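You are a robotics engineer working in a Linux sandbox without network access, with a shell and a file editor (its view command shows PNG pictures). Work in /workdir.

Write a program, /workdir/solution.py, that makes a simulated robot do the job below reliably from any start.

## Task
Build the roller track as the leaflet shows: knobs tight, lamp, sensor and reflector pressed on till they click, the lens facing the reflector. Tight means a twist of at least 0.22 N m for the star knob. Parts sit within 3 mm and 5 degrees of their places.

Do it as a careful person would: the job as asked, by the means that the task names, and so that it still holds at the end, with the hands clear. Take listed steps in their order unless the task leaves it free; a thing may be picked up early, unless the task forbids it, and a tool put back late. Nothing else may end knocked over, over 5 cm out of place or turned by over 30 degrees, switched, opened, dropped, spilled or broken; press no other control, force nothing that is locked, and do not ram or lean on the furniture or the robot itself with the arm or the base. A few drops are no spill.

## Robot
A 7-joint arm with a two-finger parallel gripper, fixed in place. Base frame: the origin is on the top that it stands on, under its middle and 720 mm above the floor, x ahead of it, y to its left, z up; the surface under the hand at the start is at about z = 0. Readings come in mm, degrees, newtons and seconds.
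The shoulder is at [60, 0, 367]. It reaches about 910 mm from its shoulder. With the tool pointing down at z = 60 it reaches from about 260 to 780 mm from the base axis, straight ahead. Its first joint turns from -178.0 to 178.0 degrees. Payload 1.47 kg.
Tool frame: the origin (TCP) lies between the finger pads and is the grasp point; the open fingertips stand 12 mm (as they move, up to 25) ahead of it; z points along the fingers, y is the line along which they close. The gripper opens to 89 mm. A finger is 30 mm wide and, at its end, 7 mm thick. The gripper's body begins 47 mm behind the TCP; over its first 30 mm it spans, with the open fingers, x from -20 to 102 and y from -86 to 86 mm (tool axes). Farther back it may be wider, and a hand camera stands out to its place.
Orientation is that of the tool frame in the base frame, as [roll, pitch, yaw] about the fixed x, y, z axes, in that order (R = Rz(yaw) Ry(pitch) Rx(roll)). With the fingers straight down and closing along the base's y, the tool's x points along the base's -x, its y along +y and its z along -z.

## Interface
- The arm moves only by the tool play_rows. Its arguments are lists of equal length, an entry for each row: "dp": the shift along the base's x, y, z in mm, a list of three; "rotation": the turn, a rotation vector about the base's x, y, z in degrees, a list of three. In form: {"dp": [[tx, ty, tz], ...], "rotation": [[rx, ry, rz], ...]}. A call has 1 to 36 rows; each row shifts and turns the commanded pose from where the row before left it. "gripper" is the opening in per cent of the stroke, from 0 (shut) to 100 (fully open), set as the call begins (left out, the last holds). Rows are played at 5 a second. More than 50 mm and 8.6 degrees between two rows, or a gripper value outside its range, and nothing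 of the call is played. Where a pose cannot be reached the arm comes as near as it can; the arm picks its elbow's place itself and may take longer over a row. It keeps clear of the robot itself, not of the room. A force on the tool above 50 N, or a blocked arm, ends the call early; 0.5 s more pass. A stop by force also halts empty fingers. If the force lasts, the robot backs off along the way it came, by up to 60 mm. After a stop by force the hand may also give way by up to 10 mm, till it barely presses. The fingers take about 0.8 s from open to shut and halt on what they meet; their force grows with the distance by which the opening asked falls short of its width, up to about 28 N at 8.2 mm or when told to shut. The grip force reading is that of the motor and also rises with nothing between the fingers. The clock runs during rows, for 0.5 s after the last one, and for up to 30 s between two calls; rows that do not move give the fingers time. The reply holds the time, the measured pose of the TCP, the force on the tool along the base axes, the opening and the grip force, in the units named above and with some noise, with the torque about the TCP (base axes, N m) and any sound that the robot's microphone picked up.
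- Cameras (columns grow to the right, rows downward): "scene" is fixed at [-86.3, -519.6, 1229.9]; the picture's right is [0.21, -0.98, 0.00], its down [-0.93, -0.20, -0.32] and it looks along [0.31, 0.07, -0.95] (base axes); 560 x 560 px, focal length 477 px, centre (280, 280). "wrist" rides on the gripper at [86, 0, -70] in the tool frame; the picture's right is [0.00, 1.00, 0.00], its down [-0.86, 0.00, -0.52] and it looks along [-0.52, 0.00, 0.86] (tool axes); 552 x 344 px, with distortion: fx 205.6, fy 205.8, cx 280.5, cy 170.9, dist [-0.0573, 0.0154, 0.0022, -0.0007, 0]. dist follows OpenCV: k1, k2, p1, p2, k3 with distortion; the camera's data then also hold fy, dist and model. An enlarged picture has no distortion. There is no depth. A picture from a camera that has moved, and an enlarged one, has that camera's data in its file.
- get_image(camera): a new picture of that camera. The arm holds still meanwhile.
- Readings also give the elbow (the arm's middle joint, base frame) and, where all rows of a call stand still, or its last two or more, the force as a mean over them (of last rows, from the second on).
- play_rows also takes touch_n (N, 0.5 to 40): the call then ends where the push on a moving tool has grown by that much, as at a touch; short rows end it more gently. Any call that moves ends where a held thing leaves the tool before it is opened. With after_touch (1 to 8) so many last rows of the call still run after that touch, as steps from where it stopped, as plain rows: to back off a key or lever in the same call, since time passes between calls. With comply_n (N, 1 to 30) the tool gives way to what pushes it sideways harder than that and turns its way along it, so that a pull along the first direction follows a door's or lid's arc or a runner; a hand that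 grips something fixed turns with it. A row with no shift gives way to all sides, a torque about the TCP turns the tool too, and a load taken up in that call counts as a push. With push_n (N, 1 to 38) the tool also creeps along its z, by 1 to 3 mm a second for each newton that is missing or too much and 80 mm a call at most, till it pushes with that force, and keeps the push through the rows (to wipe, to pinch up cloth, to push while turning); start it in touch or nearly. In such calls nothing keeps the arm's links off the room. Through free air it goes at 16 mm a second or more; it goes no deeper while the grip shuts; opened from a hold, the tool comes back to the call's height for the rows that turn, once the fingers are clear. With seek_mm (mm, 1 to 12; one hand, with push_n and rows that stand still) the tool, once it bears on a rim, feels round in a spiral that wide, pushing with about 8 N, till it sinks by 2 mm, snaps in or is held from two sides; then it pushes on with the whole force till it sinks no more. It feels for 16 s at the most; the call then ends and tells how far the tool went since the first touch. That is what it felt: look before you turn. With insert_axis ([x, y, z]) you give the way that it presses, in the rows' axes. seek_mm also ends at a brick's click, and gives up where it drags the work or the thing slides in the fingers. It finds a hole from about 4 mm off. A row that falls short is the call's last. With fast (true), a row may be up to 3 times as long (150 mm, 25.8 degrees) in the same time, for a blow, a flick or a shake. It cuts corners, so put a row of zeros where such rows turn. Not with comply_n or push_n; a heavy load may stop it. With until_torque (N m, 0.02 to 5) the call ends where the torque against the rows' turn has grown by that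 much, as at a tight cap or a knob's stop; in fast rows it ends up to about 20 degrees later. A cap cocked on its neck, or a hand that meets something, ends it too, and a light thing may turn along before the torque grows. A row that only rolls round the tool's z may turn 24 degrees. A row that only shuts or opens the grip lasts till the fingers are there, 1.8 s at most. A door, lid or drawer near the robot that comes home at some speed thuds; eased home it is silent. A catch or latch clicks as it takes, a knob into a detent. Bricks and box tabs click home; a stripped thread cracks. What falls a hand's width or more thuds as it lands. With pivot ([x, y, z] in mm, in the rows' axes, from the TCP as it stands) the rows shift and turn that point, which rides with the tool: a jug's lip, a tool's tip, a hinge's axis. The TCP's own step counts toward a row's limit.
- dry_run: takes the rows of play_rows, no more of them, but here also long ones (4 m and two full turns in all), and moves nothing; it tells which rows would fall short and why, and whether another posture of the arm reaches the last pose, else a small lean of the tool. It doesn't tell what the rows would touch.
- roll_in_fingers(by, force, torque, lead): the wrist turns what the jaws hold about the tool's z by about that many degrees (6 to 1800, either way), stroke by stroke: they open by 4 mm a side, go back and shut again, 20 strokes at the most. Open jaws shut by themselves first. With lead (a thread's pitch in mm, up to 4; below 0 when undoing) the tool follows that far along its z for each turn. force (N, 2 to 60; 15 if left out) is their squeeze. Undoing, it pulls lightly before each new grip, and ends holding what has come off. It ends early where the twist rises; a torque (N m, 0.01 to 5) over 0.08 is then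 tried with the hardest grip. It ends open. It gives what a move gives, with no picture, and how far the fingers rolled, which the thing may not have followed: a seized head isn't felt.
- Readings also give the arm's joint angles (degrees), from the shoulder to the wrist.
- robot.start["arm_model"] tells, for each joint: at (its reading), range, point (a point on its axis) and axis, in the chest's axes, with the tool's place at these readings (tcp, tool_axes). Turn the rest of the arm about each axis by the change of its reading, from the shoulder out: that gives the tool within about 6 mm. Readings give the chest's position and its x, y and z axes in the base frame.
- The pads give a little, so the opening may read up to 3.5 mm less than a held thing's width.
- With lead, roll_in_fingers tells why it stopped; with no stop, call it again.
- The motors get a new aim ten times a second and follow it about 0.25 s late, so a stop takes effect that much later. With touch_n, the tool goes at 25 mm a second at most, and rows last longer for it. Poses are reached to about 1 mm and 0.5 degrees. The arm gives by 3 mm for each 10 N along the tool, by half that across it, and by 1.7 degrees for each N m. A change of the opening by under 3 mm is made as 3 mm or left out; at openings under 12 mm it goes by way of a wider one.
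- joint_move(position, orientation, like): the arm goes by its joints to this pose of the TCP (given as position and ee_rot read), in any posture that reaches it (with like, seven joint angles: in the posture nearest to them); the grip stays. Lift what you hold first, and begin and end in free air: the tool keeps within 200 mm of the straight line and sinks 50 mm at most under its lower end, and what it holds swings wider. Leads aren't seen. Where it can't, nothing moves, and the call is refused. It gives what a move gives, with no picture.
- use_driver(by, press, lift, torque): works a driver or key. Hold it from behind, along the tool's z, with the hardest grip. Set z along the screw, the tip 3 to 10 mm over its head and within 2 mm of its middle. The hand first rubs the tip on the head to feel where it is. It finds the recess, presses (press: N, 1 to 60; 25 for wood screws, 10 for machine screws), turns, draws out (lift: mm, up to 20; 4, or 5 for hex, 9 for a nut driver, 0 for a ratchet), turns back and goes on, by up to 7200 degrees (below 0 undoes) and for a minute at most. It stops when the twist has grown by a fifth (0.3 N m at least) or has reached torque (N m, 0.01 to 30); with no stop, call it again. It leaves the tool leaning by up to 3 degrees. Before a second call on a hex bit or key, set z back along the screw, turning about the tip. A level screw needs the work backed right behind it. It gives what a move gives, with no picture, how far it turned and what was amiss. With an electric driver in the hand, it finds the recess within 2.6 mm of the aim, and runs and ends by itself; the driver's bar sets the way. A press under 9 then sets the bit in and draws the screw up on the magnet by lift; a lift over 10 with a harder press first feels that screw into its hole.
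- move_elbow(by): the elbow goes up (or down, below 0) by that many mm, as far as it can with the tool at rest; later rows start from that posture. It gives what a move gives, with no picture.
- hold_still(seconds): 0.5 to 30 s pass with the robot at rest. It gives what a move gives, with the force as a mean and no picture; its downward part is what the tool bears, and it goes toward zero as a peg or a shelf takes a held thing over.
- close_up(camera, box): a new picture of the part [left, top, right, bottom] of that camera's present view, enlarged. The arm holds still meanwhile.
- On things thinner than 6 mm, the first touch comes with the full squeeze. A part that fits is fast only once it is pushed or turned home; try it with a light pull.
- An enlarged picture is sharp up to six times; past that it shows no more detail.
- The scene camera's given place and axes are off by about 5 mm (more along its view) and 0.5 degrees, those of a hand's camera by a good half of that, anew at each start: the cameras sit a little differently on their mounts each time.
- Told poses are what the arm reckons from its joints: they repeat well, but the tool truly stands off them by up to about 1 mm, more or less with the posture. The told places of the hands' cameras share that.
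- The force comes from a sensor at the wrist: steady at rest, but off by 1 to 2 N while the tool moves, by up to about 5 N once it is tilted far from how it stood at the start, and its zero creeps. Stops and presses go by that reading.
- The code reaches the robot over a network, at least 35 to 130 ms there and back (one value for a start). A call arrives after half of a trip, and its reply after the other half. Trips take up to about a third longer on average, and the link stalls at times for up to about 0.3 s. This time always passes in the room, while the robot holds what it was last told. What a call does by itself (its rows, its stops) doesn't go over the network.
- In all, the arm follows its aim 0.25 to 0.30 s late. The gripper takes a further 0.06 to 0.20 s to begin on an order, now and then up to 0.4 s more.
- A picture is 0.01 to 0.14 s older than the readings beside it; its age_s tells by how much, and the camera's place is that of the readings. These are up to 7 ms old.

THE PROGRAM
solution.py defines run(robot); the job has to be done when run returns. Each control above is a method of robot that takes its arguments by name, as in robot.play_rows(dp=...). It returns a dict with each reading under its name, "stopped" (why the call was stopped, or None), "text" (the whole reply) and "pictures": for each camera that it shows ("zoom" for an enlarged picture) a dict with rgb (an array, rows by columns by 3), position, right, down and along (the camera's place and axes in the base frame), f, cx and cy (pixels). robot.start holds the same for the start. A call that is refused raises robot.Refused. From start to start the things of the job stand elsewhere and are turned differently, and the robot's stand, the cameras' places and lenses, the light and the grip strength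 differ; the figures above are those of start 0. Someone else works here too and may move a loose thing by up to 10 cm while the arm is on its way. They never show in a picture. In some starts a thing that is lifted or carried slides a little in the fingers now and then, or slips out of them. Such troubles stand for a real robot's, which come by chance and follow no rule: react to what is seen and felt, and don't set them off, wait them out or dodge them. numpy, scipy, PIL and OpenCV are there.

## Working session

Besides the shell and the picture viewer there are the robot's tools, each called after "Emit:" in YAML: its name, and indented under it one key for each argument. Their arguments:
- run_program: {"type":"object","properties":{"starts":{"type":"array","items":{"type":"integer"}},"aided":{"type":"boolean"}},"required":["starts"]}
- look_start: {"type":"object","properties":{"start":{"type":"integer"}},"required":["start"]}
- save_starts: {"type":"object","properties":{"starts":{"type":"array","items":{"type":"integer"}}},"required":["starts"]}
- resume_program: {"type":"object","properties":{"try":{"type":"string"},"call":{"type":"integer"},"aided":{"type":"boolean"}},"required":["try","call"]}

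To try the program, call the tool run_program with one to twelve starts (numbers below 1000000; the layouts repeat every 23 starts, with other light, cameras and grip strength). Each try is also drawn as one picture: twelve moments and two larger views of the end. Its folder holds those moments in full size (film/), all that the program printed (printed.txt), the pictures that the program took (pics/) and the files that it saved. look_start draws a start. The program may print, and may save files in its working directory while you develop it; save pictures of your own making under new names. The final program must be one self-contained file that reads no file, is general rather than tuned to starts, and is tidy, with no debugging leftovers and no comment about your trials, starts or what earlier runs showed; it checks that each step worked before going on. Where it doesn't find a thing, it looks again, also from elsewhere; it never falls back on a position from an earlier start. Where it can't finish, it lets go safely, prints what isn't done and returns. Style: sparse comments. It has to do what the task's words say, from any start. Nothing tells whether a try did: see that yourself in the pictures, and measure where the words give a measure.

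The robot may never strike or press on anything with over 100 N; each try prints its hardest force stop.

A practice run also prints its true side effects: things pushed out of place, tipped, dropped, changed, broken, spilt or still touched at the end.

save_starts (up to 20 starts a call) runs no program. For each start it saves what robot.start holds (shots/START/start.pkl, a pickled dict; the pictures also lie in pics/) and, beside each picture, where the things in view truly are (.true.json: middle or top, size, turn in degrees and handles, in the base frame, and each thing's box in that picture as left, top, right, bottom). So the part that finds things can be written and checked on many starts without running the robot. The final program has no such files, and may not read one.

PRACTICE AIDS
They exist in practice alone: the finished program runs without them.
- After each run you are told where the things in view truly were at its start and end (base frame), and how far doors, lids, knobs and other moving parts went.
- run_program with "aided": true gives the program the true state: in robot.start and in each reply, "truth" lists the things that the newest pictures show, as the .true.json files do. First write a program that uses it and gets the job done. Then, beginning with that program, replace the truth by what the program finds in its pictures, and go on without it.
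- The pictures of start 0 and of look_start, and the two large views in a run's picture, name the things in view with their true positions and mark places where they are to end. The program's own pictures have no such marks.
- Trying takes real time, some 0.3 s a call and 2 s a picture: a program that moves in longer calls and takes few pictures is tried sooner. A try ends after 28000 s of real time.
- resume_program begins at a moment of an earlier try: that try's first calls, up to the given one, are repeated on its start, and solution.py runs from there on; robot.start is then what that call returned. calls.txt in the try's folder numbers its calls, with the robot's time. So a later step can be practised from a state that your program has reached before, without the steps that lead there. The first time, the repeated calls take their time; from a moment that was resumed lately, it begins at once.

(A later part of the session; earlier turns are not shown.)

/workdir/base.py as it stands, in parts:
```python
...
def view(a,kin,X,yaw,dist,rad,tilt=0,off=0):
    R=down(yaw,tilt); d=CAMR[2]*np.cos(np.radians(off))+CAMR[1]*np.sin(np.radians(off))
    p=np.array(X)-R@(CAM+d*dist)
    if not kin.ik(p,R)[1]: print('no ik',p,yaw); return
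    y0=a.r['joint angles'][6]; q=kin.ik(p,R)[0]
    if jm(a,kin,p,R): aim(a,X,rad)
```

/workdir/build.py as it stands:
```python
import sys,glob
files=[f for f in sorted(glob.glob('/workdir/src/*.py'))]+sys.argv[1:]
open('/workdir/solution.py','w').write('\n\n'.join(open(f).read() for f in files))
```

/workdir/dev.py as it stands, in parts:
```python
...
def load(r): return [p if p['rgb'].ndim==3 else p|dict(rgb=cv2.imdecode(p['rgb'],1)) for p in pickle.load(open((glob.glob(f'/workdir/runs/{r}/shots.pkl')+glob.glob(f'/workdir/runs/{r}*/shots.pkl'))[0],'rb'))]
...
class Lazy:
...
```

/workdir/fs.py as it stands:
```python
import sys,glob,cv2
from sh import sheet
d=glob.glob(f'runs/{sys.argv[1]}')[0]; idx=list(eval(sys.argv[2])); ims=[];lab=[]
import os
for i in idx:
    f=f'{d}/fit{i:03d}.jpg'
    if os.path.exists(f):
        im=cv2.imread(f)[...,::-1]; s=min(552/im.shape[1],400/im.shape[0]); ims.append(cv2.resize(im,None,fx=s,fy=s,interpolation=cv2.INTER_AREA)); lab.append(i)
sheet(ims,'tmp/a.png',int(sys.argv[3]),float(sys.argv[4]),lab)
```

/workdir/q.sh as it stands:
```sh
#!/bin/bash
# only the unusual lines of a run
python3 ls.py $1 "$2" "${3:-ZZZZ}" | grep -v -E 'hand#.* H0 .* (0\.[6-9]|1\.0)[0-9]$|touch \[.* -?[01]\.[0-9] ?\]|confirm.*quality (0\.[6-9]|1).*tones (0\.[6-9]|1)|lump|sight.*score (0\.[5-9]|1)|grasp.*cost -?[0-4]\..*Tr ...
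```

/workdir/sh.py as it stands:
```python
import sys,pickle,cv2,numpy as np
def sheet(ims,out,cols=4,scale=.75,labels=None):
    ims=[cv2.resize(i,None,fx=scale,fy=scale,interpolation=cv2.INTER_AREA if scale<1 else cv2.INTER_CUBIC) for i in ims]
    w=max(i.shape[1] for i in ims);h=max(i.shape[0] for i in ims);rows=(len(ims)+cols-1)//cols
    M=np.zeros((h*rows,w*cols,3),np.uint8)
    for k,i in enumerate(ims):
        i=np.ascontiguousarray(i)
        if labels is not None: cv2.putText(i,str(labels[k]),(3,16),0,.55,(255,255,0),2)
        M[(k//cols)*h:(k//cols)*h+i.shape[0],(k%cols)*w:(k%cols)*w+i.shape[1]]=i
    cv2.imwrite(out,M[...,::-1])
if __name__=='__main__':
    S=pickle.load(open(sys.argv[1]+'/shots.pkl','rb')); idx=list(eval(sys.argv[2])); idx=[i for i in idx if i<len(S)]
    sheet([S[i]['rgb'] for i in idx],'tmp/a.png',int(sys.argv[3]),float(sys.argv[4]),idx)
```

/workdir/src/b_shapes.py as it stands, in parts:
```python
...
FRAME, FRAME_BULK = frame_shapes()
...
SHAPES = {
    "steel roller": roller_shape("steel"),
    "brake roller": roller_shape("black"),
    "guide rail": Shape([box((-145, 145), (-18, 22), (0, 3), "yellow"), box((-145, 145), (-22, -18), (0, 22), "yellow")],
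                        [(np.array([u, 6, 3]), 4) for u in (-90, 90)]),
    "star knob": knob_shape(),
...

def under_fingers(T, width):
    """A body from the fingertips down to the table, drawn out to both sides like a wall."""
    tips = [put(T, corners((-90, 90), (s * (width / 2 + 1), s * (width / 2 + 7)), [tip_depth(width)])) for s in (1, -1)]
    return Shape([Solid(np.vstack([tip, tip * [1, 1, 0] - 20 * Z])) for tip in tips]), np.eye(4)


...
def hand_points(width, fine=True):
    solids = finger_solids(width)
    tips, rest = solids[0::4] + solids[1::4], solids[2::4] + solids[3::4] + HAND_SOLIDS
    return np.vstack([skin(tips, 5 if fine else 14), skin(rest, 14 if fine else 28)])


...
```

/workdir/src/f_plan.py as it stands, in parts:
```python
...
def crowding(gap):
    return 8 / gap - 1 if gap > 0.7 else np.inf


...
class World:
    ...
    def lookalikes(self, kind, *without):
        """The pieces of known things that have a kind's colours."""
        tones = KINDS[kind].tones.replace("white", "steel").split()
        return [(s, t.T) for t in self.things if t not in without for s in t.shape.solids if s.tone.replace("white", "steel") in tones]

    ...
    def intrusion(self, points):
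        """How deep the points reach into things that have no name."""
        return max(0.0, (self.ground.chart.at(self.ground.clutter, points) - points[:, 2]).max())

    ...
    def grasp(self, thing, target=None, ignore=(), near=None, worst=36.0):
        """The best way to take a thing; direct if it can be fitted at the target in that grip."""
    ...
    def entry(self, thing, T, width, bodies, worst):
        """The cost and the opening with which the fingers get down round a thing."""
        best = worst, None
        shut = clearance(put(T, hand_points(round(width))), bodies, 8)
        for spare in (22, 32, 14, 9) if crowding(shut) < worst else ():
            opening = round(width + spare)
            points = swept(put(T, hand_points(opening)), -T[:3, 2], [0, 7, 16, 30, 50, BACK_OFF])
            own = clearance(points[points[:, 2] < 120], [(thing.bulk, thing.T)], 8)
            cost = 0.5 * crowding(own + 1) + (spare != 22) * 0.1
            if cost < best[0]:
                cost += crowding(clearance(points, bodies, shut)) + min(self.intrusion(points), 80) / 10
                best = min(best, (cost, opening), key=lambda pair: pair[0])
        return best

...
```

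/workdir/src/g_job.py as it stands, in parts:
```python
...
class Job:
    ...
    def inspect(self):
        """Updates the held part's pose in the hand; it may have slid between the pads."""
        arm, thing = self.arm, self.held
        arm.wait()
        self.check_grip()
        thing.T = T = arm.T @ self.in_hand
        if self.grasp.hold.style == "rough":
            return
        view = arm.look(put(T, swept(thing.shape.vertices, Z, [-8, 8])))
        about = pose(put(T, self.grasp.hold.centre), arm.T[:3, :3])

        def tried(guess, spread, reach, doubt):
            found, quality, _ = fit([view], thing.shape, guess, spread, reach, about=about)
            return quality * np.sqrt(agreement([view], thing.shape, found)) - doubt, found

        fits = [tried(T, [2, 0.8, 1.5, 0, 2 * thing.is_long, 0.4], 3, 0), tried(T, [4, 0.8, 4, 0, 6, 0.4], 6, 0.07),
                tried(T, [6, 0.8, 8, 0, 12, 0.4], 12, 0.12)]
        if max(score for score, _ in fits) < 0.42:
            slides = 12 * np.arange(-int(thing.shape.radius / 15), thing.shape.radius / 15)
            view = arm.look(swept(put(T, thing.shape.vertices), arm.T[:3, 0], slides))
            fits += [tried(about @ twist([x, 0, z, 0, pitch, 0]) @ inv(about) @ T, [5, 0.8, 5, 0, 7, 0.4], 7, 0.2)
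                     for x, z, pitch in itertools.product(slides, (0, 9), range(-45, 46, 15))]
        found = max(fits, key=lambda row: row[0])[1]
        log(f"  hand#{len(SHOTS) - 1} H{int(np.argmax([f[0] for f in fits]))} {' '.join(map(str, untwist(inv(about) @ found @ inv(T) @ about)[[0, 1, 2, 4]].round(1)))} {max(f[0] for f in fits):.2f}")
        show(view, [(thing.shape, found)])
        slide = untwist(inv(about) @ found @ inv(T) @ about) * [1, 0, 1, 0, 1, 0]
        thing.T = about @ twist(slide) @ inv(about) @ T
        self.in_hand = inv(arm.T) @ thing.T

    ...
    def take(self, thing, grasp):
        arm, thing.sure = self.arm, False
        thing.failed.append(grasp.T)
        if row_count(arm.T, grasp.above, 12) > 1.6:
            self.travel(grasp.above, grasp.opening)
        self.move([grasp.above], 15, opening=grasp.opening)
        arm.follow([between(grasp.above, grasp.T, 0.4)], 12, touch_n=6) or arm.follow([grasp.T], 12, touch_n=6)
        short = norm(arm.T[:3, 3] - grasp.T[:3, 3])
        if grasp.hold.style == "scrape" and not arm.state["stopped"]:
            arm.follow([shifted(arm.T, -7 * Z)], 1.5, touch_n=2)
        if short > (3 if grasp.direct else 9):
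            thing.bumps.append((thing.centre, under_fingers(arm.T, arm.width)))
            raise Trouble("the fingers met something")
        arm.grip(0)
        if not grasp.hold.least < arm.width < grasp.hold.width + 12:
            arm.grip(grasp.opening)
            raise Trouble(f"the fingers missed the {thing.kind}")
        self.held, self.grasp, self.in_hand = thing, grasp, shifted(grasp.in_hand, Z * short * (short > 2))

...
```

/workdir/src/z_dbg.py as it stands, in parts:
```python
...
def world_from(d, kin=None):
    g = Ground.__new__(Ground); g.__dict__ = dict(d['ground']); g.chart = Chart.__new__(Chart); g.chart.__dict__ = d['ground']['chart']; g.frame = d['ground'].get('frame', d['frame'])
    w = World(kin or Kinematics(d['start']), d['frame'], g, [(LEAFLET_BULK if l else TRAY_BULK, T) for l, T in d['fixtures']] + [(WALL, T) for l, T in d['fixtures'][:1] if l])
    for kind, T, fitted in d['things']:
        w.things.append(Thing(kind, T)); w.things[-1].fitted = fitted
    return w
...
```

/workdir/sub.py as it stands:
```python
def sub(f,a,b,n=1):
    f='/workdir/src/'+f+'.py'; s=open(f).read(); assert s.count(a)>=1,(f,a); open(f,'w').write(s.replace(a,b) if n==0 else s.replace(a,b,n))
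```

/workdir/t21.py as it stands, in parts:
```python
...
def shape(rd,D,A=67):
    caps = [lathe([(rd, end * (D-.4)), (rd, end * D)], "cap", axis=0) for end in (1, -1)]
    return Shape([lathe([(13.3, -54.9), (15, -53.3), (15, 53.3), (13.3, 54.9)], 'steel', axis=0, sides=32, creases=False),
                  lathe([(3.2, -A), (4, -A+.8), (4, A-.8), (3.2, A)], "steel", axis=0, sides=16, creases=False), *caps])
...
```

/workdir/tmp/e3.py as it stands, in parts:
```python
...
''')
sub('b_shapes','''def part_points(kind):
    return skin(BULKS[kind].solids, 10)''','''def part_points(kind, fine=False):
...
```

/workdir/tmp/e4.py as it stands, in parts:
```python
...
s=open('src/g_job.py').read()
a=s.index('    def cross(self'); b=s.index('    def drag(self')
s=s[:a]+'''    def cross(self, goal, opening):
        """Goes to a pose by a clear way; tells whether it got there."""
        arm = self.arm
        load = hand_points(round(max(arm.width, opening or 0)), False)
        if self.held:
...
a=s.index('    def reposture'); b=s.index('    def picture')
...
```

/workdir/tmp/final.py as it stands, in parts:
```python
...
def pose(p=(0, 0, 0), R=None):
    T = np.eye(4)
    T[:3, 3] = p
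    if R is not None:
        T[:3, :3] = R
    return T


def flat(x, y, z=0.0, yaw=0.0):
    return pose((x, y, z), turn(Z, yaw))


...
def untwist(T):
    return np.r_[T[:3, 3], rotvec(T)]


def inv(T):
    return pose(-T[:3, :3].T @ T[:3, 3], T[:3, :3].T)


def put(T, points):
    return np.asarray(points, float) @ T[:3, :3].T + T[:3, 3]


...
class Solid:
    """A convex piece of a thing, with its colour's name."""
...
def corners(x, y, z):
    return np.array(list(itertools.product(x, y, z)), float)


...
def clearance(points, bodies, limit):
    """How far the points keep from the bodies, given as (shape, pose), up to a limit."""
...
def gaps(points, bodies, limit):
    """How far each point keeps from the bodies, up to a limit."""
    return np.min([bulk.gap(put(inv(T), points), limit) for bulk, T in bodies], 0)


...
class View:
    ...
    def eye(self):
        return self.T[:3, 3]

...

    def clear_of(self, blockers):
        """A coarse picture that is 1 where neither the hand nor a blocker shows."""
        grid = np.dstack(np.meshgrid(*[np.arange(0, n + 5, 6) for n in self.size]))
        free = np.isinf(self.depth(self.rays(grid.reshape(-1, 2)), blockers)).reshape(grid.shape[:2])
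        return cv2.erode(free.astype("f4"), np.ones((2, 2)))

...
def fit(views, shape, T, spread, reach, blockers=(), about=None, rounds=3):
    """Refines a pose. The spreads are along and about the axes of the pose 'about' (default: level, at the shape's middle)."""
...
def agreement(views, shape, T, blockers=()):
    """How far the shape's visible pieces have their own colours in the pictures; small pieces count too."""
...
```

```bash
cd /workdir; awk '/^STEP 6/{p=1} /^STEP 7/{p=0} p' runs/028_start46/log.txt | grep -v -E "lump|check|known" | awk '/picture 72/{p=1} /picture 81/{p=0} p' | cut -c1-200 | sed -E 's/ q\[.*\]//' | head -64; python3 fs.py 028_start46 "[72,73,74,75,76,77,78,79,80]" 3 0.8
```

```text
    # picture 72
  sight guide rail [ 373.9 -666.5   11. ] moved [-0.3 -0.3  0.  -0.   0.   0. ] score 1.00
  grasp guide rail cost 0.1 hold [  0. -20.  14.] open 26 direct True z [ 0.  0. -1.] rest 0
    . 719.0 play_ [-0.1 -0.0 0.2] {'gripper': 29.2} p[358.8 -653.6 108.5] r[180.0 0.2 -130.5] F[-0.1 0.9 0.9] T[-0.13 0.0 0.01] w25.7/0.1  
    . 721.1 play_ [-0.1 0.1 -29.9] {'touch_n': 6} p[358.7 -653.3 78.0] r[-179.7 0.0 -131.0] F[-0.3 0.6 0.8] T[-0.09 -0.05 0.02] w25.7/0.1  
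    . 723.8 play_ [0.0 -0.2 -44.4] {'touch_n': 6} p[358.7 -653.1 33.4] r[-180.0 0.2 -131.0] F[-0.2 0.9 0.8] T[-0.13 -0.01 0.01] w25.7/0.0  
    . 725.0 play_ [0.0 0.0 0.0] {'gripper': 0.0} p[358.8 -653.2 33.7] r[-180.0 0.2 -130.9] F[-0.3 1.12 1.14] T[-0.14 -0.04 0.03] w4.1/26.7  
    . 728.8 play_ [0.0 0.0 75.0] {'touch_n': 12} p[358.0 -652.8 108.5] r[179.9 0.2 -131.0] F[0.0 0.6 -1.1] T[-0.08 0.03 0.0] w4.1/26.4  
    . 729.9 hold_  {'seconds': 0.5} p[358.0 -652.9 108.5] r[179.9 0.2 -131.0] F[-0.02 0.63 -1.1] T[-0.07 0.02 0.0] w4.1/25.9  
    # picture 73
  hand#73 H0 0.5 -0.1 -0.4 -0.1 0.99
    . 733.8 play_ [-64.4 313.5 14.6] {} p[293.8 -340.2 123.2] r[179.7 0.2 -90.1] F[-0.2 1.1 -1.1] T[-0.16 0.01 0.02] w4.1/25.9  
    . 734.9 hold_  {'seconds': 0.5} p[293.6 -340.0 123.7] r[179.8 -0.3 -89.6] F[-0.15 1.04 -1.23] T[-0.17 0.04 0.02] w4.1/26.3  
    # picture 74
  hand#74 H2 0.6 -0.7 -8.9 -1.7 0.81
    . 736.1 play_ [-0.0 1.4 -17.5] {} p[294.2 -338.8 106.1] r[180.0 -1.4 -90.4] F[-0.1 0.9 -1.1] T[-0.12 0.02 0.02] w4.1/26.3  
    . 738.9 play_ [-0.6 0.2 -34.9] {'touch_n': 4} p[294.2 -338.5 85.7] r[-179.9 -1.3 -90.1] F[-0.3 1.1 -0.8] T[-0.2 -0.02 0.01] w4.1/25.6 stopped in row 11: the force on the t
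  touch [0.6557852  0.20960494 9.55379943]
    . 741.1 play_ [0.0 0.0 0.0] {'push_n': 7 'insert_axis': [0 0 -1] 'comply_n': 1} p[294.5 -339.1 85.4] r[-179.8 -1.4 -90.0] F[-0.87 1.87 4.46] T[0.04 0.02 0.06] w4.1/25.8  
  felt [ 1.00000792 -0.39670233  9.29088694]
    . 743.1 play_ [0.0 0.0 28.8] {'touch_n': 12} p[293.5 -338.3 111.7] r[-179.9 -1.4 -90.1] F[0.0 0.8 -1.6] T[-0.11 0.03 0.01] w4.1/26.0  
    . 744.2 hold_  {'seconds': 0.5} p[293.6 -338.3 111.5] r[-179.9 -1.4 -90.1] F[-0.06 0.73 -1.56] T[-0.09 0.03 0.01] w4.1/26.2  
    # picture 75
  hand#75 H0 -0.5 -1.0 -4.9 -0.3 0.84
    . 745.4 play_ [-0.0 -0.9 -10.2] {} p[293.4 -339.2 101.0] r[179.7 -2.0 -90.0] F[-0.1 0.7 -1.2] T[-0.1 0.02 0.02] w4.1/26.2  
    . 747.9 play_ [0.2 -0.0 -34.7] {'touch_n': 4} p[294.1 -339.4 85.5] r[179.9 -1.9 -90.1] F[-0.1 0.8 -0.4] T[-0.23 -0.01 0.02] w4.1/26.0 stopped in row 9: the force on the to
  touch [ 0.48074717 -0.16764386 14.16116524]
    . 750.1 play_ [0.0 0.0 0.0] {'push_n': 7 'insert_axis': [0 0 -1] 'comply_n': 1} p[294.1 -339.7 85.3] r[-180.0 -1.8 -90.1] F[0.08 1.71 4.88] T[-0.14 -0.01 0.0] w4.1/26.0  
  felt [ 0.51454912 -0.43285368 13.99492263]
    . 751.9 play_ [0.0 0.0 24.0] {'touch_n': 12} p[293.2 -338.8 106.1] r[179.8 -1.7 -90.1] F[0.0 0.7 -1.6] T[-0.1 0.03 0.0] w4.1/26.0  
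    . 753.0 hold_  {'seconds': 0.5} p[293.3 -338.8 105.9] r[179.8 -1.7 -90.1] F[0.05 0.61 -1.56] T[-0.09 0.04 0.0] w4.1/26.0  
    # picture 76
  hand#76 H0 0.6 -1.3 -3.2 -0.2 0.76
    . 754.1 play_ [0.3 -1.4 -7.8] {} p[293.5 -339.8 98.0] r[179.9 -2.1 -90.0] F[-0.2 1.3 -1.3] T[-0.14 0.01 0.02] w4.1/26.1  
    . 756.3 play_ [0.1 -0.4 -34.9] {'touch_n': 4} p[294.1 -339.9 85.5] r[179.9 -2.0 -90.0] F[0.0 1.1 -1.2] T[-0.13 0.05 0.02] w4.1/26.1 stopped in row 8: the force on the tool
  touch [ 0.48741894 -1.12223126 17.33678691]
    . 758.5 play_ [0.0 0.0 0.0] {'push_n': 7 'insert_axis': [0 0 -1] 'comply_n': 1} p[294.0 -339.9 85.1] r[-179.8 -2.2 -89.9] F[-0.13 2.33 4.78] T[0.01 0.05 0.07] w4.1/25.8  
  felt [ 0.47397869 -1.13961507 17.04557402]
    . 760.0 play_ [0.0 0.0 21.0] {'touch_n': 12} p[293.0 -338.5 102.7] r[-179.9 -2.2 -89.9] F[0.3 0.7 -1.5] T[-0.1 0.08 0.01] w4.1/26.0  
    . 761.1 hold_  {'seconds': 0.5} p[293.2 -338.6 102.6] r[-179.9 -2.2 -89.9] F[0.06 0.67 -1.46] T[-0.09 0.05 0.0] w4.1/26.4  
    # picture 77
  hand#77 H0 1.0 -1.0 -1.4 -0.8 0.70
    . 762.2 play_ [0.4 2.3 -5.9] {} p[293.9 -337.0 97.4] r[-179.8 -2.7 -90.0] F[0.0 -0.5 -1.0] T[-0.16 0.02 -0.02] w4.1/26.3  
    . 764.1 play_ [-0.3 0.7 -35.7] {'touch_n': 4} p[293.0 -336.5 86.6] r[-179.8 -2.9 -90.1] F[0.2 -1.0 -1.7] T[-0.11 0.05 -0.01] w4.1/26.2 stopped in row 6: the force on the t
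  touch [-0.53665829  1.26113921 19.99247157]
    . 766.3 play_ [0.0 0.0 0.0] {'push_n': 7 'insert_axis': [0 0 -1] 'comply_n': 1} p[294.3 -337.1 84.9] r[-179.9 -2.5 -90.0] F[-0.41 0.75 4.24] T[-0.49 -0.01 -0.04] w4.1/26.0
  felt [ 0.74139176  0.79663736 18.24308898]
    . 768.0 play_ [0.0 0.0 19.8] {'touch_n': 12} p[293.6 -336.6 101.5] r[180.0 -2.4 -90.0] F[-0.2 0.6 -1.4] T[-0.09 0.0 0.01] w4.1/26.2  
    . 769.0 hold_  {'seconds': 0.5} p[293.6 -336.2 101.9] r[180.0 -2.4 -90.0] F[-0.06 0.96 -1.37] T[-0.12 0.02 0.01] w4.1/25.6  
    # picture 78
  hand#78 H0 -1.5 -1.0 -0.4 -0.1 0.71
    . 770.1 play_ [1.5 -3.1 -5.5] {} p[294.6 -339.3 96.2] r[179.9 -2.7 -90.0] F[-1.6 1.6 -0.9] T[-0.03 0.1 0.09] w4.1/26.5  
    . 772.2 play_ [0.5 0.0 -34.8] {'touch_n': 4} p[294.6 -339.4 85.4] r[180.0 -2.4 -90.0] F[0.0 1.3 -1.4] T[-0.09 0.05 0.03] w4.1/25.7 stopped in row 7: the force on the tool 
  touch [ 1.01565077  0.0350007  19.0422088 ]
    . 774.4 play_ [0.0 0.0 0.0] {'push_n': 7 'insert_axis': [0 0 -1] 'comply_n': 1} p[294.4 -339.3 85.0] r[-179.8 -2.7 -90.1] F[-0.98 1.42 4.72] T[0.18 0.06 0.08] w4.1/25.8  
  felt [ 0.86467815  0.02813016 18.71474599]
    . 775.9 play_ [0.0 0.0 19.4] {'touch_n': 12} p[293.6 -338.1 100.8] r[179.9 -2.2 -90.0] F[0.1 0.9 -1.5] T[-0.14 0.05 0.01] w4.1/26.2  
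    . 777.0 hold_  {'seconds': 0.5} p[293.7 -337.9 100.8] r[179.9 -2.2 -90.0] F[0.15 0.96 -1.53] T[-0.16 0.06 0.01] w4.1/26.3  
    # picture 79
  hand#79 H0 1.2 -1.2 -0.7 -0.1 0.75
    . 778.0 play_ [-1.6 -0.2 -5.2] {} p[292.0 -338.8 96.0] r[-179.8 -3.2 -90.0] F[0.4 0.8 -1.3] T[-0.11 0.01 0.01] w4.1/26.1  
    . 780.0 play_ [0.1 0.7 -35.4] {'touch_n': 4} p[291.8 -338.3 85.3] r[-179.8 -2.8 -90.0] F[0.7 0.7 -1.4] T[-0.12 0.04 0.02] w4.1/26.4 stopped in row 7: the force on the tool
  touch [-1.73669657 -0.08755108 19.75051058]
    . 782.3 play_ [0.0 0.0 0.0] {'push_n': 7 'insert_axis': [0 0 -1] 'comply_n': 1} p[291.9 -339.0 84.9] r[-179.5 -3.1 -90.0] F[-0.17 0.68 4.91] T[-0.06 0.06 0.03] w4.1/25.8  
```

View /workdir/tmp/a.png

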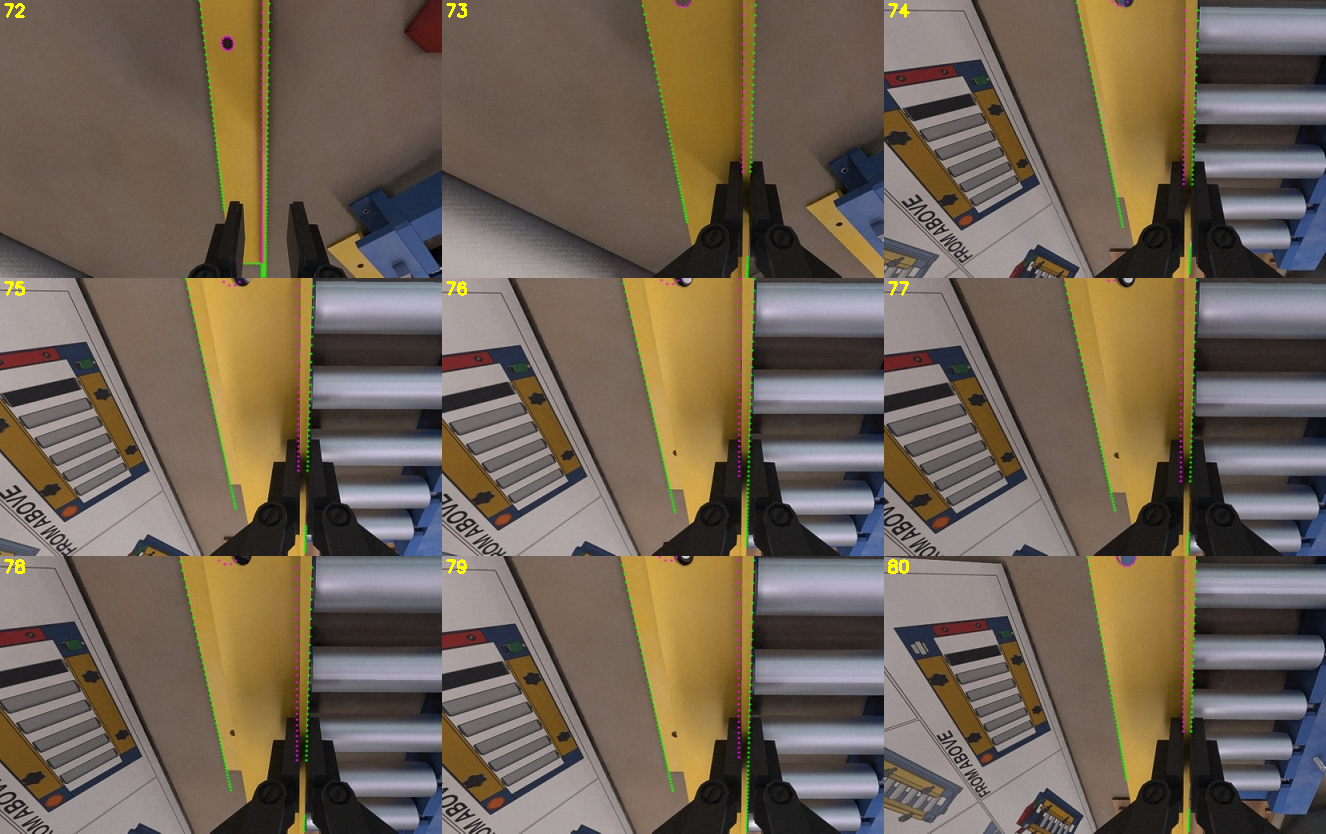

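```bash
cd /workdir; cat > t48.py <<'E'
from dev import *
import sys
L=Lazy('028_start46'); in_hand=L.S[74]['held'][1]; shape=SHAPES['guide rail']
for k in range(73,81):
    v=L[k]; T=v.tool@in_hand; about=pose(put(T,(0,-20,14)),v.tool[:3,:3]); row=[]
    for spread,reach in (([2,.8,1.5,0,2,.4],3),([4,.8,4,0,6,.4],6),([6,.8,8,0,12,.4],12)):
        F,q,_=fit([v],shape,T,spread,reach,about=about)
        row.append(f"{untwist(inv(about)@F@inv(T)@about)[[0,1,2,4]].round(1)} {q*np.sqrt(agreement([v],shape,F)):.2f}")
    print(k,*row)
E
OMP_NUM_THREADS=1 python3 t48.py; grep -h "hand#" runs/02[78]*/log.txt | awk '$5<-2.5' | head -40; awk '/^STEP 13/{p=1} /^STEP 14/{p=0} p' runs/028_start58/log.txt | grep -v -E "lump|check|known" | head -22| cut -c1-220
```

```text
73 [ 0.  -0.1 -0.  -0. ] 0.99 [ 0.  -0.1 -0.  -0. ] 0.99 [-0.  -0.1 -0.   0. ] 0.98
74 [ 0.2 -0.4 -1.7  3.6] 0.74 [-0.1 -0.5 -2.   3.9] 0.74 [ 0.6 -0.7 -8.9 -1.7] 0.93
75 [ 0.2 -0.5 -0.3 -1.8] 0.99 [-0.9 -0.5 -4.3  5. ] 0.69 [  0.1  -0.9 -14.   -2.1] 0.84
76 [ 0.3 -0.4 -0.4 -2. ] 0.95 [ 0.4 -0.4 -0.4 -2.1] 0.95 [  0.9  -1.2 -17.3  -2.3] 0.72
77 [ 0.1 -0.  -0.2 -2.3] 0.94 [ 0.2 -0.  -0.3 -2.4] 0.95 [  1.2  -0.8 -18.9  -3.2] 0.66
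78 [ 0.3 -0.  -0.2 -2.6] 0.95 [ 0.4 -0.  -0.3 -2.7] 0.96 [  0.5  -0.7 -19.2  -3.1] 0.63
79 [ 0.3 -0.3 -0.3 -2.8] 0.94 [ 0.4 -0.3 -0.4 -2.9] 0.95 [  0.7  -1.2 -19.6  -3. ] 0.74
80 [ 0.1 -0.2 -0.3 -3. ] 0.99 [ 0.1 -0.2 -0.3 -3.1] 0.99 [ 0.1 -0.2 -0.3 -3.1] 0.99
  hand#48 H1 0.0 0.6 -5.4 -25.4 0.87
  hand#74 H2 0.6 -0.7 -8.9 -1.7 0.81
  hand#75 H0 -0.5 -1.0 -4.9 -0.3 0.84
  hand#76 H0 0.6 -1.3 -3.2 -0.2 0.76
  hand#54 H64 -3.1 0.5 -7.0 39.5 0.52
STEP 13 reflector calls 796 t 1724.5
  grasp reflector cost 5.4 hold [ 0.   0.1 41. ] open 18 direct True z [-0.35  0.2  -0.91] rest 0
    . 1730.5 play_ [-21.8 -64.5 -29.0] {'gripper': 20.2} p[261.6 -254.6 122.7] r[-180.0 23.9 -29.5] F[0.0 -0.2 0.2] T[0.04 0.01 -0.01] w18.4/0.1 q[-13 15 -34 138 2 52 -19]  
    . 1731.4 move_  {'by': 200} p[261.9 -254.6 122.7] r[-180.0 23.9 -29.4] F[0.1 -0.2 0.2] T[0.04 0.01 -0.02] w18.4/0.0 q[-13 16 -33 138 2 52 -19]  {'out of reach approached as far as the arm can': 'row 1'}
    . 1732.4 hold_  {'seconds': 0.5} p[261.9 -254.6 122.7] r[-180.0 23.9 -29.4] F[0.03 -0.26 0.17] T[0.04 0.01 -0.01] w18.4/0.1 q[-13 16 -33 138 2 52 -19]  
    # picture 122
  sight reflector [ 230.8 -237.1   27. ] moved [-0.7  0.4  0.   0.   0.  -0.5] score 0.65
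  grasp reflector cost 4.6 hold [ 0.   0.1 41. ] open 18 direct True z [-0.35  0.21 -0.91] rest 0
    . 1735.2 play_ [-0.1 -0.8 -0.5] {'gripper': 20.2} p[262.2 -255.3 121.4] r[-180.0 24.0 -30.4] F[-0.1 0.0 0.4] T[-0.02 -0.03 -0.01] w18.4/0.0 q[-14 16 -33 138 2 52 -19]  
    . 1737.1 play_ [-10.9 6.1 -26.6] {'touch_n': 6} p[251.1 -249.1 94.8] r[-180.0 24.0 -30.5] F[-0.3 -0.1 0.0] T[0.02 -0.04 -0.02] w18.4/0.1 q[-15 19 -32 140 4 46 -21]  
    . 1739.5 play_ [-15.6 9.1 -41.2] {'touch_n': 6} p[238.5 -242.3 63.1] r[-179.9 24.0 -30.4] F[-0.1 -0.1 -0.1] T[0.03 0.01 -0.02] w18.4/0.1 q[-17 24 -30 143 8 40 -23] stopped in row 6: the force on the tool changed by a
TROUBLE the fingers met something
    . 1742.2 play_ [17.5 -10.4 45.7] {'touch_n': 12} p[256.6 -252.4 108.6] r[-180.0 23.9 -30.4] F[-0.5 -0.5 0.4] T[0.08 -0.07 -0.05] w18.4/0.0 q[-14 17 -33 139 3 49 -20]  
    . 1744.9 play_ [2.1 -23.4 211.4] {'gripper': 100.0} p[258.9 -276.0 320.3] r[179.8 0.2 25.6] F[0.0 0.6 -0.3] T[-0.08 0.01 -0.01] w88.3/0.1 q[-15 -31 -34 142 -19 66 -63]  
    . 1745.9 hold_  {'seconds': 0.5} p[259.0 -276.1 320.0] r[179.9 0.3 25.5] F[-0.03 0.61 -0.34] T[-0.08 0.01 0.0] w88.3/0.2 q[-15 -31 -34 142 -19 66 -63]  
    # picture 123
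    # picture 124
    . 1751.1 play_ [-0.3 0.3 0.0] {'gripper': 100.0} p[259.2 -275.8 319.7] r[179.8 -0.2 -134.2] F[0.1 0.1 0.0] T[0.0 0.01 -0.01] w88.3/0.1 q[-46 -25 -8 142 -4 63 83]  
    . 1752.1 hold_  {'seconds': 0.5} p[259.2 -275.8 319.7] r[179.8 -0.2 -134.1] F[0.1 0.07 0.06] T[0.0 0.03 -0.01] w88.3/0.0 q[-46 -25 -8 142 -4 63 83]  
    # picture 125
    # picture 126
    . 1754.6 play_ [-53.0 34.1 -152.7] {'gripper': 100.0} p[206.1 -242.0 168.0] r[-179.7 0.2 -169.4] F[0.1 0.3 -0.2] T[-0.03 0.02 -0.01] w88.3/0.0 q[-54 -19 -5 166 -3 32 113]  
```

```bash
cd /workdir; grep -B9 -A0 "TROUBLE" runs/028_start44/log.txt | cut -c1-200; ./q.sh 028_start44 'TROUBLE' | head -12; python3 - <<'E'
from sim import *
d=pickle.load(open('runs/028_start58/state13.pkl','rb')); w=world_from(d)
T=pose((238.5,-242.3,61),Rotation.from_euler('xyz',[-179.9,24,-30.4],degrees=True).as_matrix())
P=put(T,hand_points(18))
for t in w.things:
    g=gaps(P,[(t.bulk,t.T)],15)
    if g.min()<15: print(t.kind,g.min().round(1),hand_points(18)[g.argmin()])
g=gaps(P,[(FRAME_BULK,w.frame)],15);print('frame',g.min().round(1),hand_points(18)[g.argmin()])
E
```

```text
  grasp steel roller cost 0.8 hold [0. 0. 0.] open 52 direct True z [-0.01 -0.   -1.  ] rest 0
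    . 246.8 play_ [118.1 347.0 -13.5] {'gripper': 58.4} p[400.5 186.9 107.0] r[180.0 0.7 3.7] F[0.2 0.7 -0.2] T[-0.1 0.02 0.01] w52.1/0.1 q[3 14 24 145 -13 24 34]  
    . 247.9 hold_  {'seconds': 0.5} p[400.4 186.5 106.7] r[-179.9 0.7 3.7] F[-0.03 0.11 -0.23] T[0.0 -0.02 0.0] w52.1/0.1 q[2 14 24 145 -13 24 34]  
    # picture 34
  sight steel roller [398.5 184.4  14.3] moved [-1.3 -2.3 -3.6  0.  -0.3 -0.8] score 0.80
  grasp steel roller cost 0.9 hold [0. 0. 0.] open 52 direct True z [-0. -0. -1.] rest 0
    . 251.6 play_ [-1.7 -2.1 -3.7] {'gripper': 58.4} p[399.0 185.0 103.1] r[179.8 0.0 3.2] F[0.3 0.2 0.0] T[-0.03 0.03 0.0] w52.1/0.0 q[3 14 23 146 -15 22 36]  
    . 253.6 play_ [-0.4 -0.6 -30.1] {'touch_n': 6} p[398.2 183.8 73.0] r[179.8 0.1 3.2] F[0.2 0.1 0.1] T[-0.02 0.02 0.0] w52.1/0.1 q[7 20 18 145 -21 17 41]  
    . 255.8 play_ [0.3 0.6 -45.0] {'touch_n': 6} p[398.3 184.5 42.9] r[179.9 0.1 3.2] F[-0.8 0.3 0.4] T[-0.06 -0.08 0.02] w52.1/0.0 q[11 26 12 144 -26 13 45] stopped in row 5: the force on the tool ch
TROUBLE the fingers met something
TROUBLE the fingers met something
 grasp steel roller cost 5.1 h[0.] open 52 direct True z [-0.2 0. -0.98] rest 0
[4 steel roller]
 examined steel roller [398.7 184.5 13.7] up [-0. 0. 1.] yaw -177 [0.61, 0.01]
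 drag steel roller cost 14.4 by [100. 5. 0.]
 examined steel roller [492.8 187.2 14.5] up [-0.01 0. 1. ] yaw -177 [0.63, 0.01]
[7 guide rail]
 grasp guide rail cost 7.3 hold [0. -20. 14.] open 13 direct True z [-0.14 0.19 -0.97] rest 0
[8 star knob]
 twists [0.11, 0.13, 0.18, 0.18, 0.2, 0.28, 0.34, 0.35, 0.39, 0.37] 30.0
[9 star knob]
 touch [0.4 -1.4 5.9]
reflector 3.4 [11.25 -9.    5.25]
end stop 6.7 [-17. -38. -32.]
frame 12.7 [-15. -16.  25.]
```

```bash
cd /workdir; python3 - <<'E'
from dev import *
L=Lazy('028_start44'); ims=[L[k].rgb for k in (34,35,36,37)]
L=Lazy('028_start58'); ims+=[L[k].rgb for k in (122,127)]
ims=[cv2.resize(im,None,fx=min(552/im.shape[1],400/im.shape[0]),fy=min(552/im.shape[1],400/im.shape[0])) for im in ims]
sheet(ims,'tmp/a.png',3,0.8,list(range(6)))
E
grep -h -B1 "TROUBLE the fingers met" runs/0*/log.txt | grep play_ | cut -c1-170 | sed -E 's/ +\. [0-9.]+ play_//' | tail -40
```

```text
 [-26.2 0.4 -36.3] {'touch_n': 6} p[363.2 -370.7 49.6] r[144.1 0.3 -90.2] F[1.2 0.3 -2.2] T[-0.02 0.14 -0.01] w12.5/0.0 q[-35 49 -7 96 -19 66 62] stopped
 [-25.9 0.4 -35.5] {'touch_n': 6} p[363.4 -371.3 50.0] r[-144.1 0.1 89.4] F[1.5 0.1 -1.4] T[-0.01 0.18 0.0] w12.8/0.1 q[-38 49 -3 95 -22 66 -116] stopped
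 [-26.0 0.3 -36.4] {'touch_n': 6} p[363.2 -371.1 51.8] r[-143.8 0.1 89.2] F[0.6 0.3 -1.3] T[0.01 0.12 -0.03] w12.5/0.0 q[-49 49 10 94 -32 70 -110] stoppe
 [-26.0 0.3 -36.0] {'touch_n': 6} p[362.6 -371.1 49.0] r[144.1 0.3 -90.6] F[1.1 0.4 -1.6] T[-0.02 0.19 -0.01] w12.5/0.1 q[-46 49 6 95 -28 69 68] stopped 
 [-26.7 0.9 -36.4] {'touch_n': 6} p[363.2 -346.3 50.7] r[-144.2 -0.1 89.5] F[0.6 0.5 -0.8] T[-0.02 0.17 -0.02] w12.5/0.1 q[-47 47 9 99 -30 68 -108] stopp
 [9.2 -5.6 -43.7] {'touch_n': 6} p[306.6 -452.7 61.0] r[-167.9 -5.7 -92.9] F[-0.2 0.3 1.3] T[0.03 0.02 0.02] w38.4/0.0 q[-65 33 4 126 27 11 4] stopped in
 [0.4 -0.6 -45.1] {'touch_n': 6} p[424.2 -85.5 36.6] r[-180.0 -0.9 -1.4] F[0.2 0.3 0.3] T[-0.03 0.05 0.01] w52.0/0.2 q[-16 25 2 147 -4 7 -9] stopped in r
 [0.3 -1.2 -44.3] {'touch_n': 6} p[415.5 -28.4 53.8] r[-179.8 -1.4 -80.3] F[0.1 -0.6 1.0] T[-0.07 0.01 -0.03] w38.7/0.1 q[142 -23 -154 148 -47 15 112] st
 [-4.7 -0.2 -45.2] {'touch_n': 6} p[250.9 70.3 80.2] r[180.0 6.4 0.2] F[0.0 -0.1 0.0] T[0.01 0.0 0.01] w52.9/0.2 q[-15 -5 41 176 23 15 2] stopped in row 
 [-0.8 11.3 -43.0] {'touch_n': 6} p[408.8 -88.2 51.5] r[-164.2 0.3 2.0] F[-0.1 -0.3 -0.1] T[0.04 -0.02 0.0] w38.9/0.1 q[-3 23 -14 142 47 29 -62] stopped
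 [0.1 12.1 -43.3] {'touch_n': 6} p[409.6 -87.3 52.2] r[164.2 -0.5 -177.5] F[-0.1 0.4 1.0] T[0.0 -0.09 0.0] w38.5/0.0 q[-52 26 30 145 4 20 149] stopped i
 [0.6 -0.4 -44.8] {'touch_n': 6} p[409.1 -76.6 44.1] r[179.8 -0.1 2.1] F[-0.5 0.1 0.0] T[-0.03 -0.03 -0.01] w38.9/0.0 q[-52 27 29 146 -54 16 26] stopped
 [6.2 -16.5 -41.1] {'touch_n': 6} p[315.2 -295.0 88.1] r[173.3 22.1 92.8] F[0.3 0.3 0.4] T[-0.05 0.04 -0.03] w25.0/0.0 q[-72 18 16 145 -114 10 -39] stopp
 [6.8 -16.4 -41.2] {'touch_n': 6} p[315.7 -296.8 88.0] r[-173.2 -21.6 -87.1] F[0.0 0.1 0.6] T[0.0 -0.01 0.0] w25.3/0.1 q[-50 18 -6 142 -118 4 148] stoppe
 [0.5 -0.3 -44.6] {'touch_n': 6} p[351.1 495.9 50.1] r[179.6 1.3 177.5] F[0.2 -0.3 1.5] T[-0.05 0.05 0.0] w51.5/0.0 q[43 46 18 101 -25 35 -101] stopped i
 [-1.9 -0.1 -44.7] {'touch_n': 6} p[353.3 495.5 50.6] r[-179.6 0.9 -2.5] F[-0.2 0.7 -0.4] T[-0.09 0.0 0.0] w51.5/0.1 q[72 46 -14 100 19 36 49] stopped in
 [-0.8 0.5 -44.4] {'touch_n': 6} p[366.9 494.7 49.9] r[-179.9 1.2 -2.7] F[-0.7 -0.4 1.5] T[-0.03 0.03 0.01] w51.5/0.0 q[68 47 -11 98 16 37 50] stopped in
 [-0.6 0.2 -45.0] {'touch_n': 6} p[337.7 496.4 49.9] r[-179.8 0.3 -2.8] F[1.1 -0.5 1.0] T[-0.03 0.08 -0.03] w51.5/0.1 q[65 44 -4 103 6 33 59] stopped in 
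 [1.2 0.3 -45.1] {'touch_n': 6} p[336.5 496.7 50.5] r[179.6 1.1 177.3] F[0.5 0.9 -1.0] T[-0.15 0.09 0.0] w51.5/0.1 q[41 46 21 103 -28 35 -98] stopped in 
 [1.4 0.4 -44.5] {'touch_n': 6} p[367.3 494.7 50.4] r[179.8 1.6 177.0] F[0.0 0.0 0.5] T[-0.11 -0.01 0.0] w51.5/0.0 q[43 47 17 100 -24 36 -103] stopped in
 [14.2 -0.7 -42.3] {'touch_n': 6} p[339.9 496.9 53.9] r[179.7 18.7 177.0] F[1.1 0.3 -0.1] T[-0.06 0.05 -0.05] w51.5/0.1 q[63 42 1 108 -40 28 -79] stopped
 [0.7 -12.5 -42.1] {'touch_n': 6} p[351.8 507.6 55.7] r[-164.2 0.9 177.8] F[0.6 0.6 -1.1] T[-0.14 0.1 -0.04] w51.5/0.1 q[51 56 16 78 -23 63 -102] stoppe
 [0.3 0.6 -45.0] {'touch_n': 6} p[398.3 184.5 42.9] r[179.9 0.1 3.2] F[-0.8 0.3 0.4] T[-0.06 -0.08 0.02] w52.1/0.0 q[11 26 12 144 -26 13 45] stopped in r
 [-0.8 0.5 -45.0] {'touch_n': 6} p[380.0 501.8 51.9] r[-179.5 0.5 -6.5] F[-0.7 -0.5 1.3] T[-0.06 -0.08 -0.01] w38.9/0.0 q[66 48 -10 96 13 37 55] stopped 
 [-15.6 9.1 -41.2] {'touch_n': 6} p[238.5 -242.3 63.1] r[-179.9 24.0 -30.4] F[-0.1 -0.1 -0.1] T[0.03 0.01 -0.02] w18.4/0.1 q[-17 24 -30 143 8 40 -23] st
```

View /workdir/tmp/a.png

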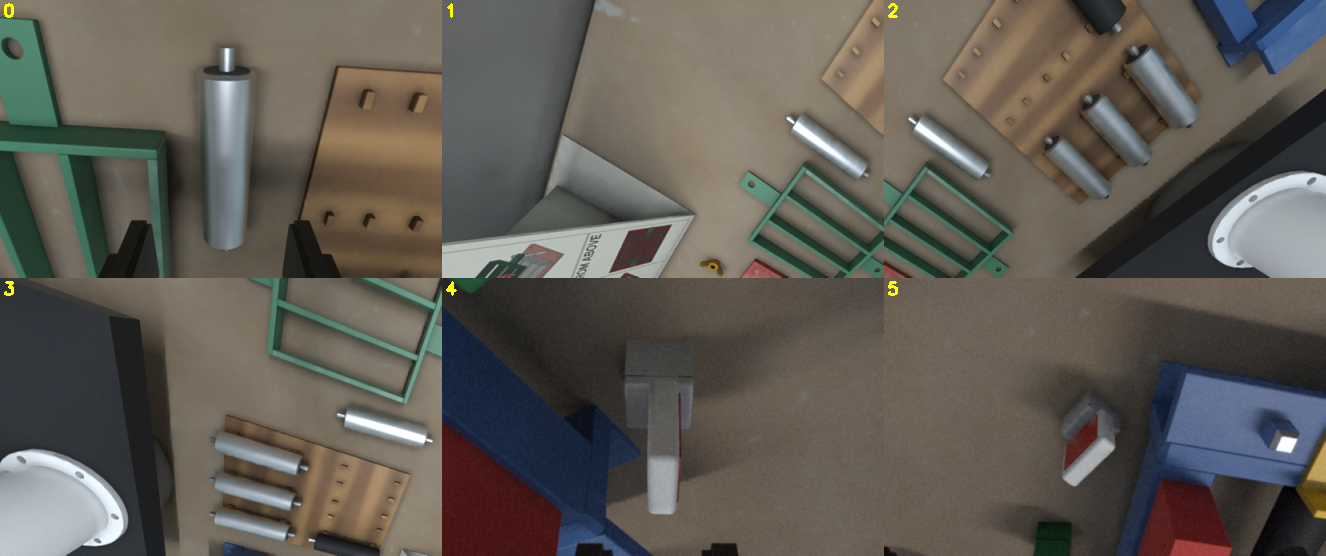

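```bash
cd /workdir; python3 - <<'E'
from sub import sub
sub('b_shapes','''def under_fingers(T, width):
    """A body from the fingertips down to the table, drawn out to both sides like a wall."""
    tips = [put(T, corners((-90, 90), (s *''','''def under_fingers(T, width, half):
    """A body from the fingertips down to the table, drawn out to both sides like a wall."""
    tips = [put(T, corners((-half, half), (s *''')
sub('g_job','''            thing.bumps.append((thing.centre, under_fingers(arm.T, arm.width)))
''','''            if len(thing.failed) > 1 or self.world.intrusion(put(grasp.T, hand_points(grasp.opening + 30, False))):
                thing.bumps.append((thing.centre, under_fingers(arm.T, arm.width, 90 if thing.is_long else 15)))
''')
sub('f_plan','''                cost += crowding(clearance(points, bodies, shut)) + min(self.intrusion(points), 80) / 10
''','''                cost += crowding(clearance(points, bodies, shut)) + min(self.intrusion(points), 80) / 10
                cost += min(self.intrusion(put(T, hand_points(opening + 22, False))), 40) / 25
''')
sub('c_view','''    def clear_of(self, blockers):''','''    def veils(self, pieces):
        """Blockers right before the lens that cover the pieces, and a little round them."""
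        grown = [put(T, s.vertices + 4 * np.sign(s.vertices - s.centre)) for s, T in pieces]
        return [(Solid(self.eye + 0.1 * (points - self.eye)), np.eye(4)) for points in grown]

    def clear_of(self, blockers):''')
sub('g_job','''        about = pose(put(T, self.grasp.hold.centre), arm.T[:3, :3])

        def tried(guess, spread, reach, doubt):
            found, quality, _ = fit([view], thing.shape, guess, spread, reach, about=about)
            return quality * np.sqrt(agreement([view], thing.shape, found)) - doubt, found
''','''        about = pose(put(T, self.grasp.hold.centre), arm.T[:3, :3])
        veils = view.veils(self.world.lookalikes(thing.kind, thing) if thing.kind == "guide rail" else [])

        def tried(guess, spread, reach, doubt):
            found, quality, _ = fit([view], thing.shape, guess, spread, reach, veils, about)
            inward = -(inv(about) @ found @ inv(T) @ about)[2, 3]
            return quality * np.sqrt(agreement([view], thing.shape, found)) - doubt - 0.03 * max(inward - 3, 0), found
''')
E
cat > t48.py <<'E'
from dev import *
import sys
L=Lazy('028_start46'); in_hand=L.S[74]['held'][1]; shape=SHAPES['guide rail']
other=[(s,flat(356.1,-370.3,0,-91)) for s in shape.solids]
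for k in range(73,81):
    v=L[k]; T=v.tool@in_hand; about=pose(put(T,(0,-20,14)),v.tool[:3,:3]); row=[]
    for spread,reach in (([2,.8,1.5,0,2,.4],3),([4,.8,4,0,6,.4],6),([6,.8,8,0,12,.4],12)):
        F,q,n=fit([v],shape,T,spread,reach,v.veils(other),about)
        row.append(f"{untwist(inv(about)@F@inv(T)@about)[[0,1,2,4]].round(1)} {q*np.sqrt(agreement([v],shape,F)):.2f} {n:.0f}")
    print(k,*row)
E
OMP_NUM_THREADS=1 python3 t48.py
```

```text
73 [ 0.  -0.1 -0.  -0. ] 0.99 105 [ 0.  -0.1 -0.  -0. ] 0.99 105 [-0.  -0.1 -0.   0. ] 0.98 101
74 [ 0.  -0.4  0.5 -0.3] 0.98 67 [ 0.  -0.4  0.6 -0.4] 0.98 67 [ 0.1 -0.4  0.6 -0.4] 0.99 67
75 [ 0.  -0.4  0.1 -1.8] 1.00 65 [-0.  -0.4  0.2 -2.2] 0.99 65 [-0.  -0.4  0.2 -2.1] 1.00 62
76 [ 0.  -0.4  0.  -1.9] 1.00 65 [-0.  -0.4  0.2 -2.5] 1.00 64 [-0.  -0.4  0.2 -2.5] 1.00 64
77 [-0.  -0.   0.2 -2.2] 1.00 61 [-0.   0.   0.4 -2.9] 0.99 60 [ 0.  -0.   0.4 -3. ] 0.99 57
78 [-0.   0.   0.3 -2.4] 1.00 61 [-0.   0.   0.4 -3.1] 0.99 61 [ 0.   0.   0.4 -3.2] 0.99 61
79 [ 0.  -0.3 -0.  -2.6] 0.99 63 [ 0.  -0.3  0.1 -3.4] 1.00 62 [-0.  -0.3  0.2 -3.5] 1.00 62
80 [ 0.  -0.2 -0.1 -3.1] 0.98 67 [ 0.  -0.2  0.1 -3.9] 0.98 68 [ 0.  -0.2  0.2 -4.1] 0.98 68
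```

```bash
cd /workdir; python3 build.py
```

```text
(no output)
```

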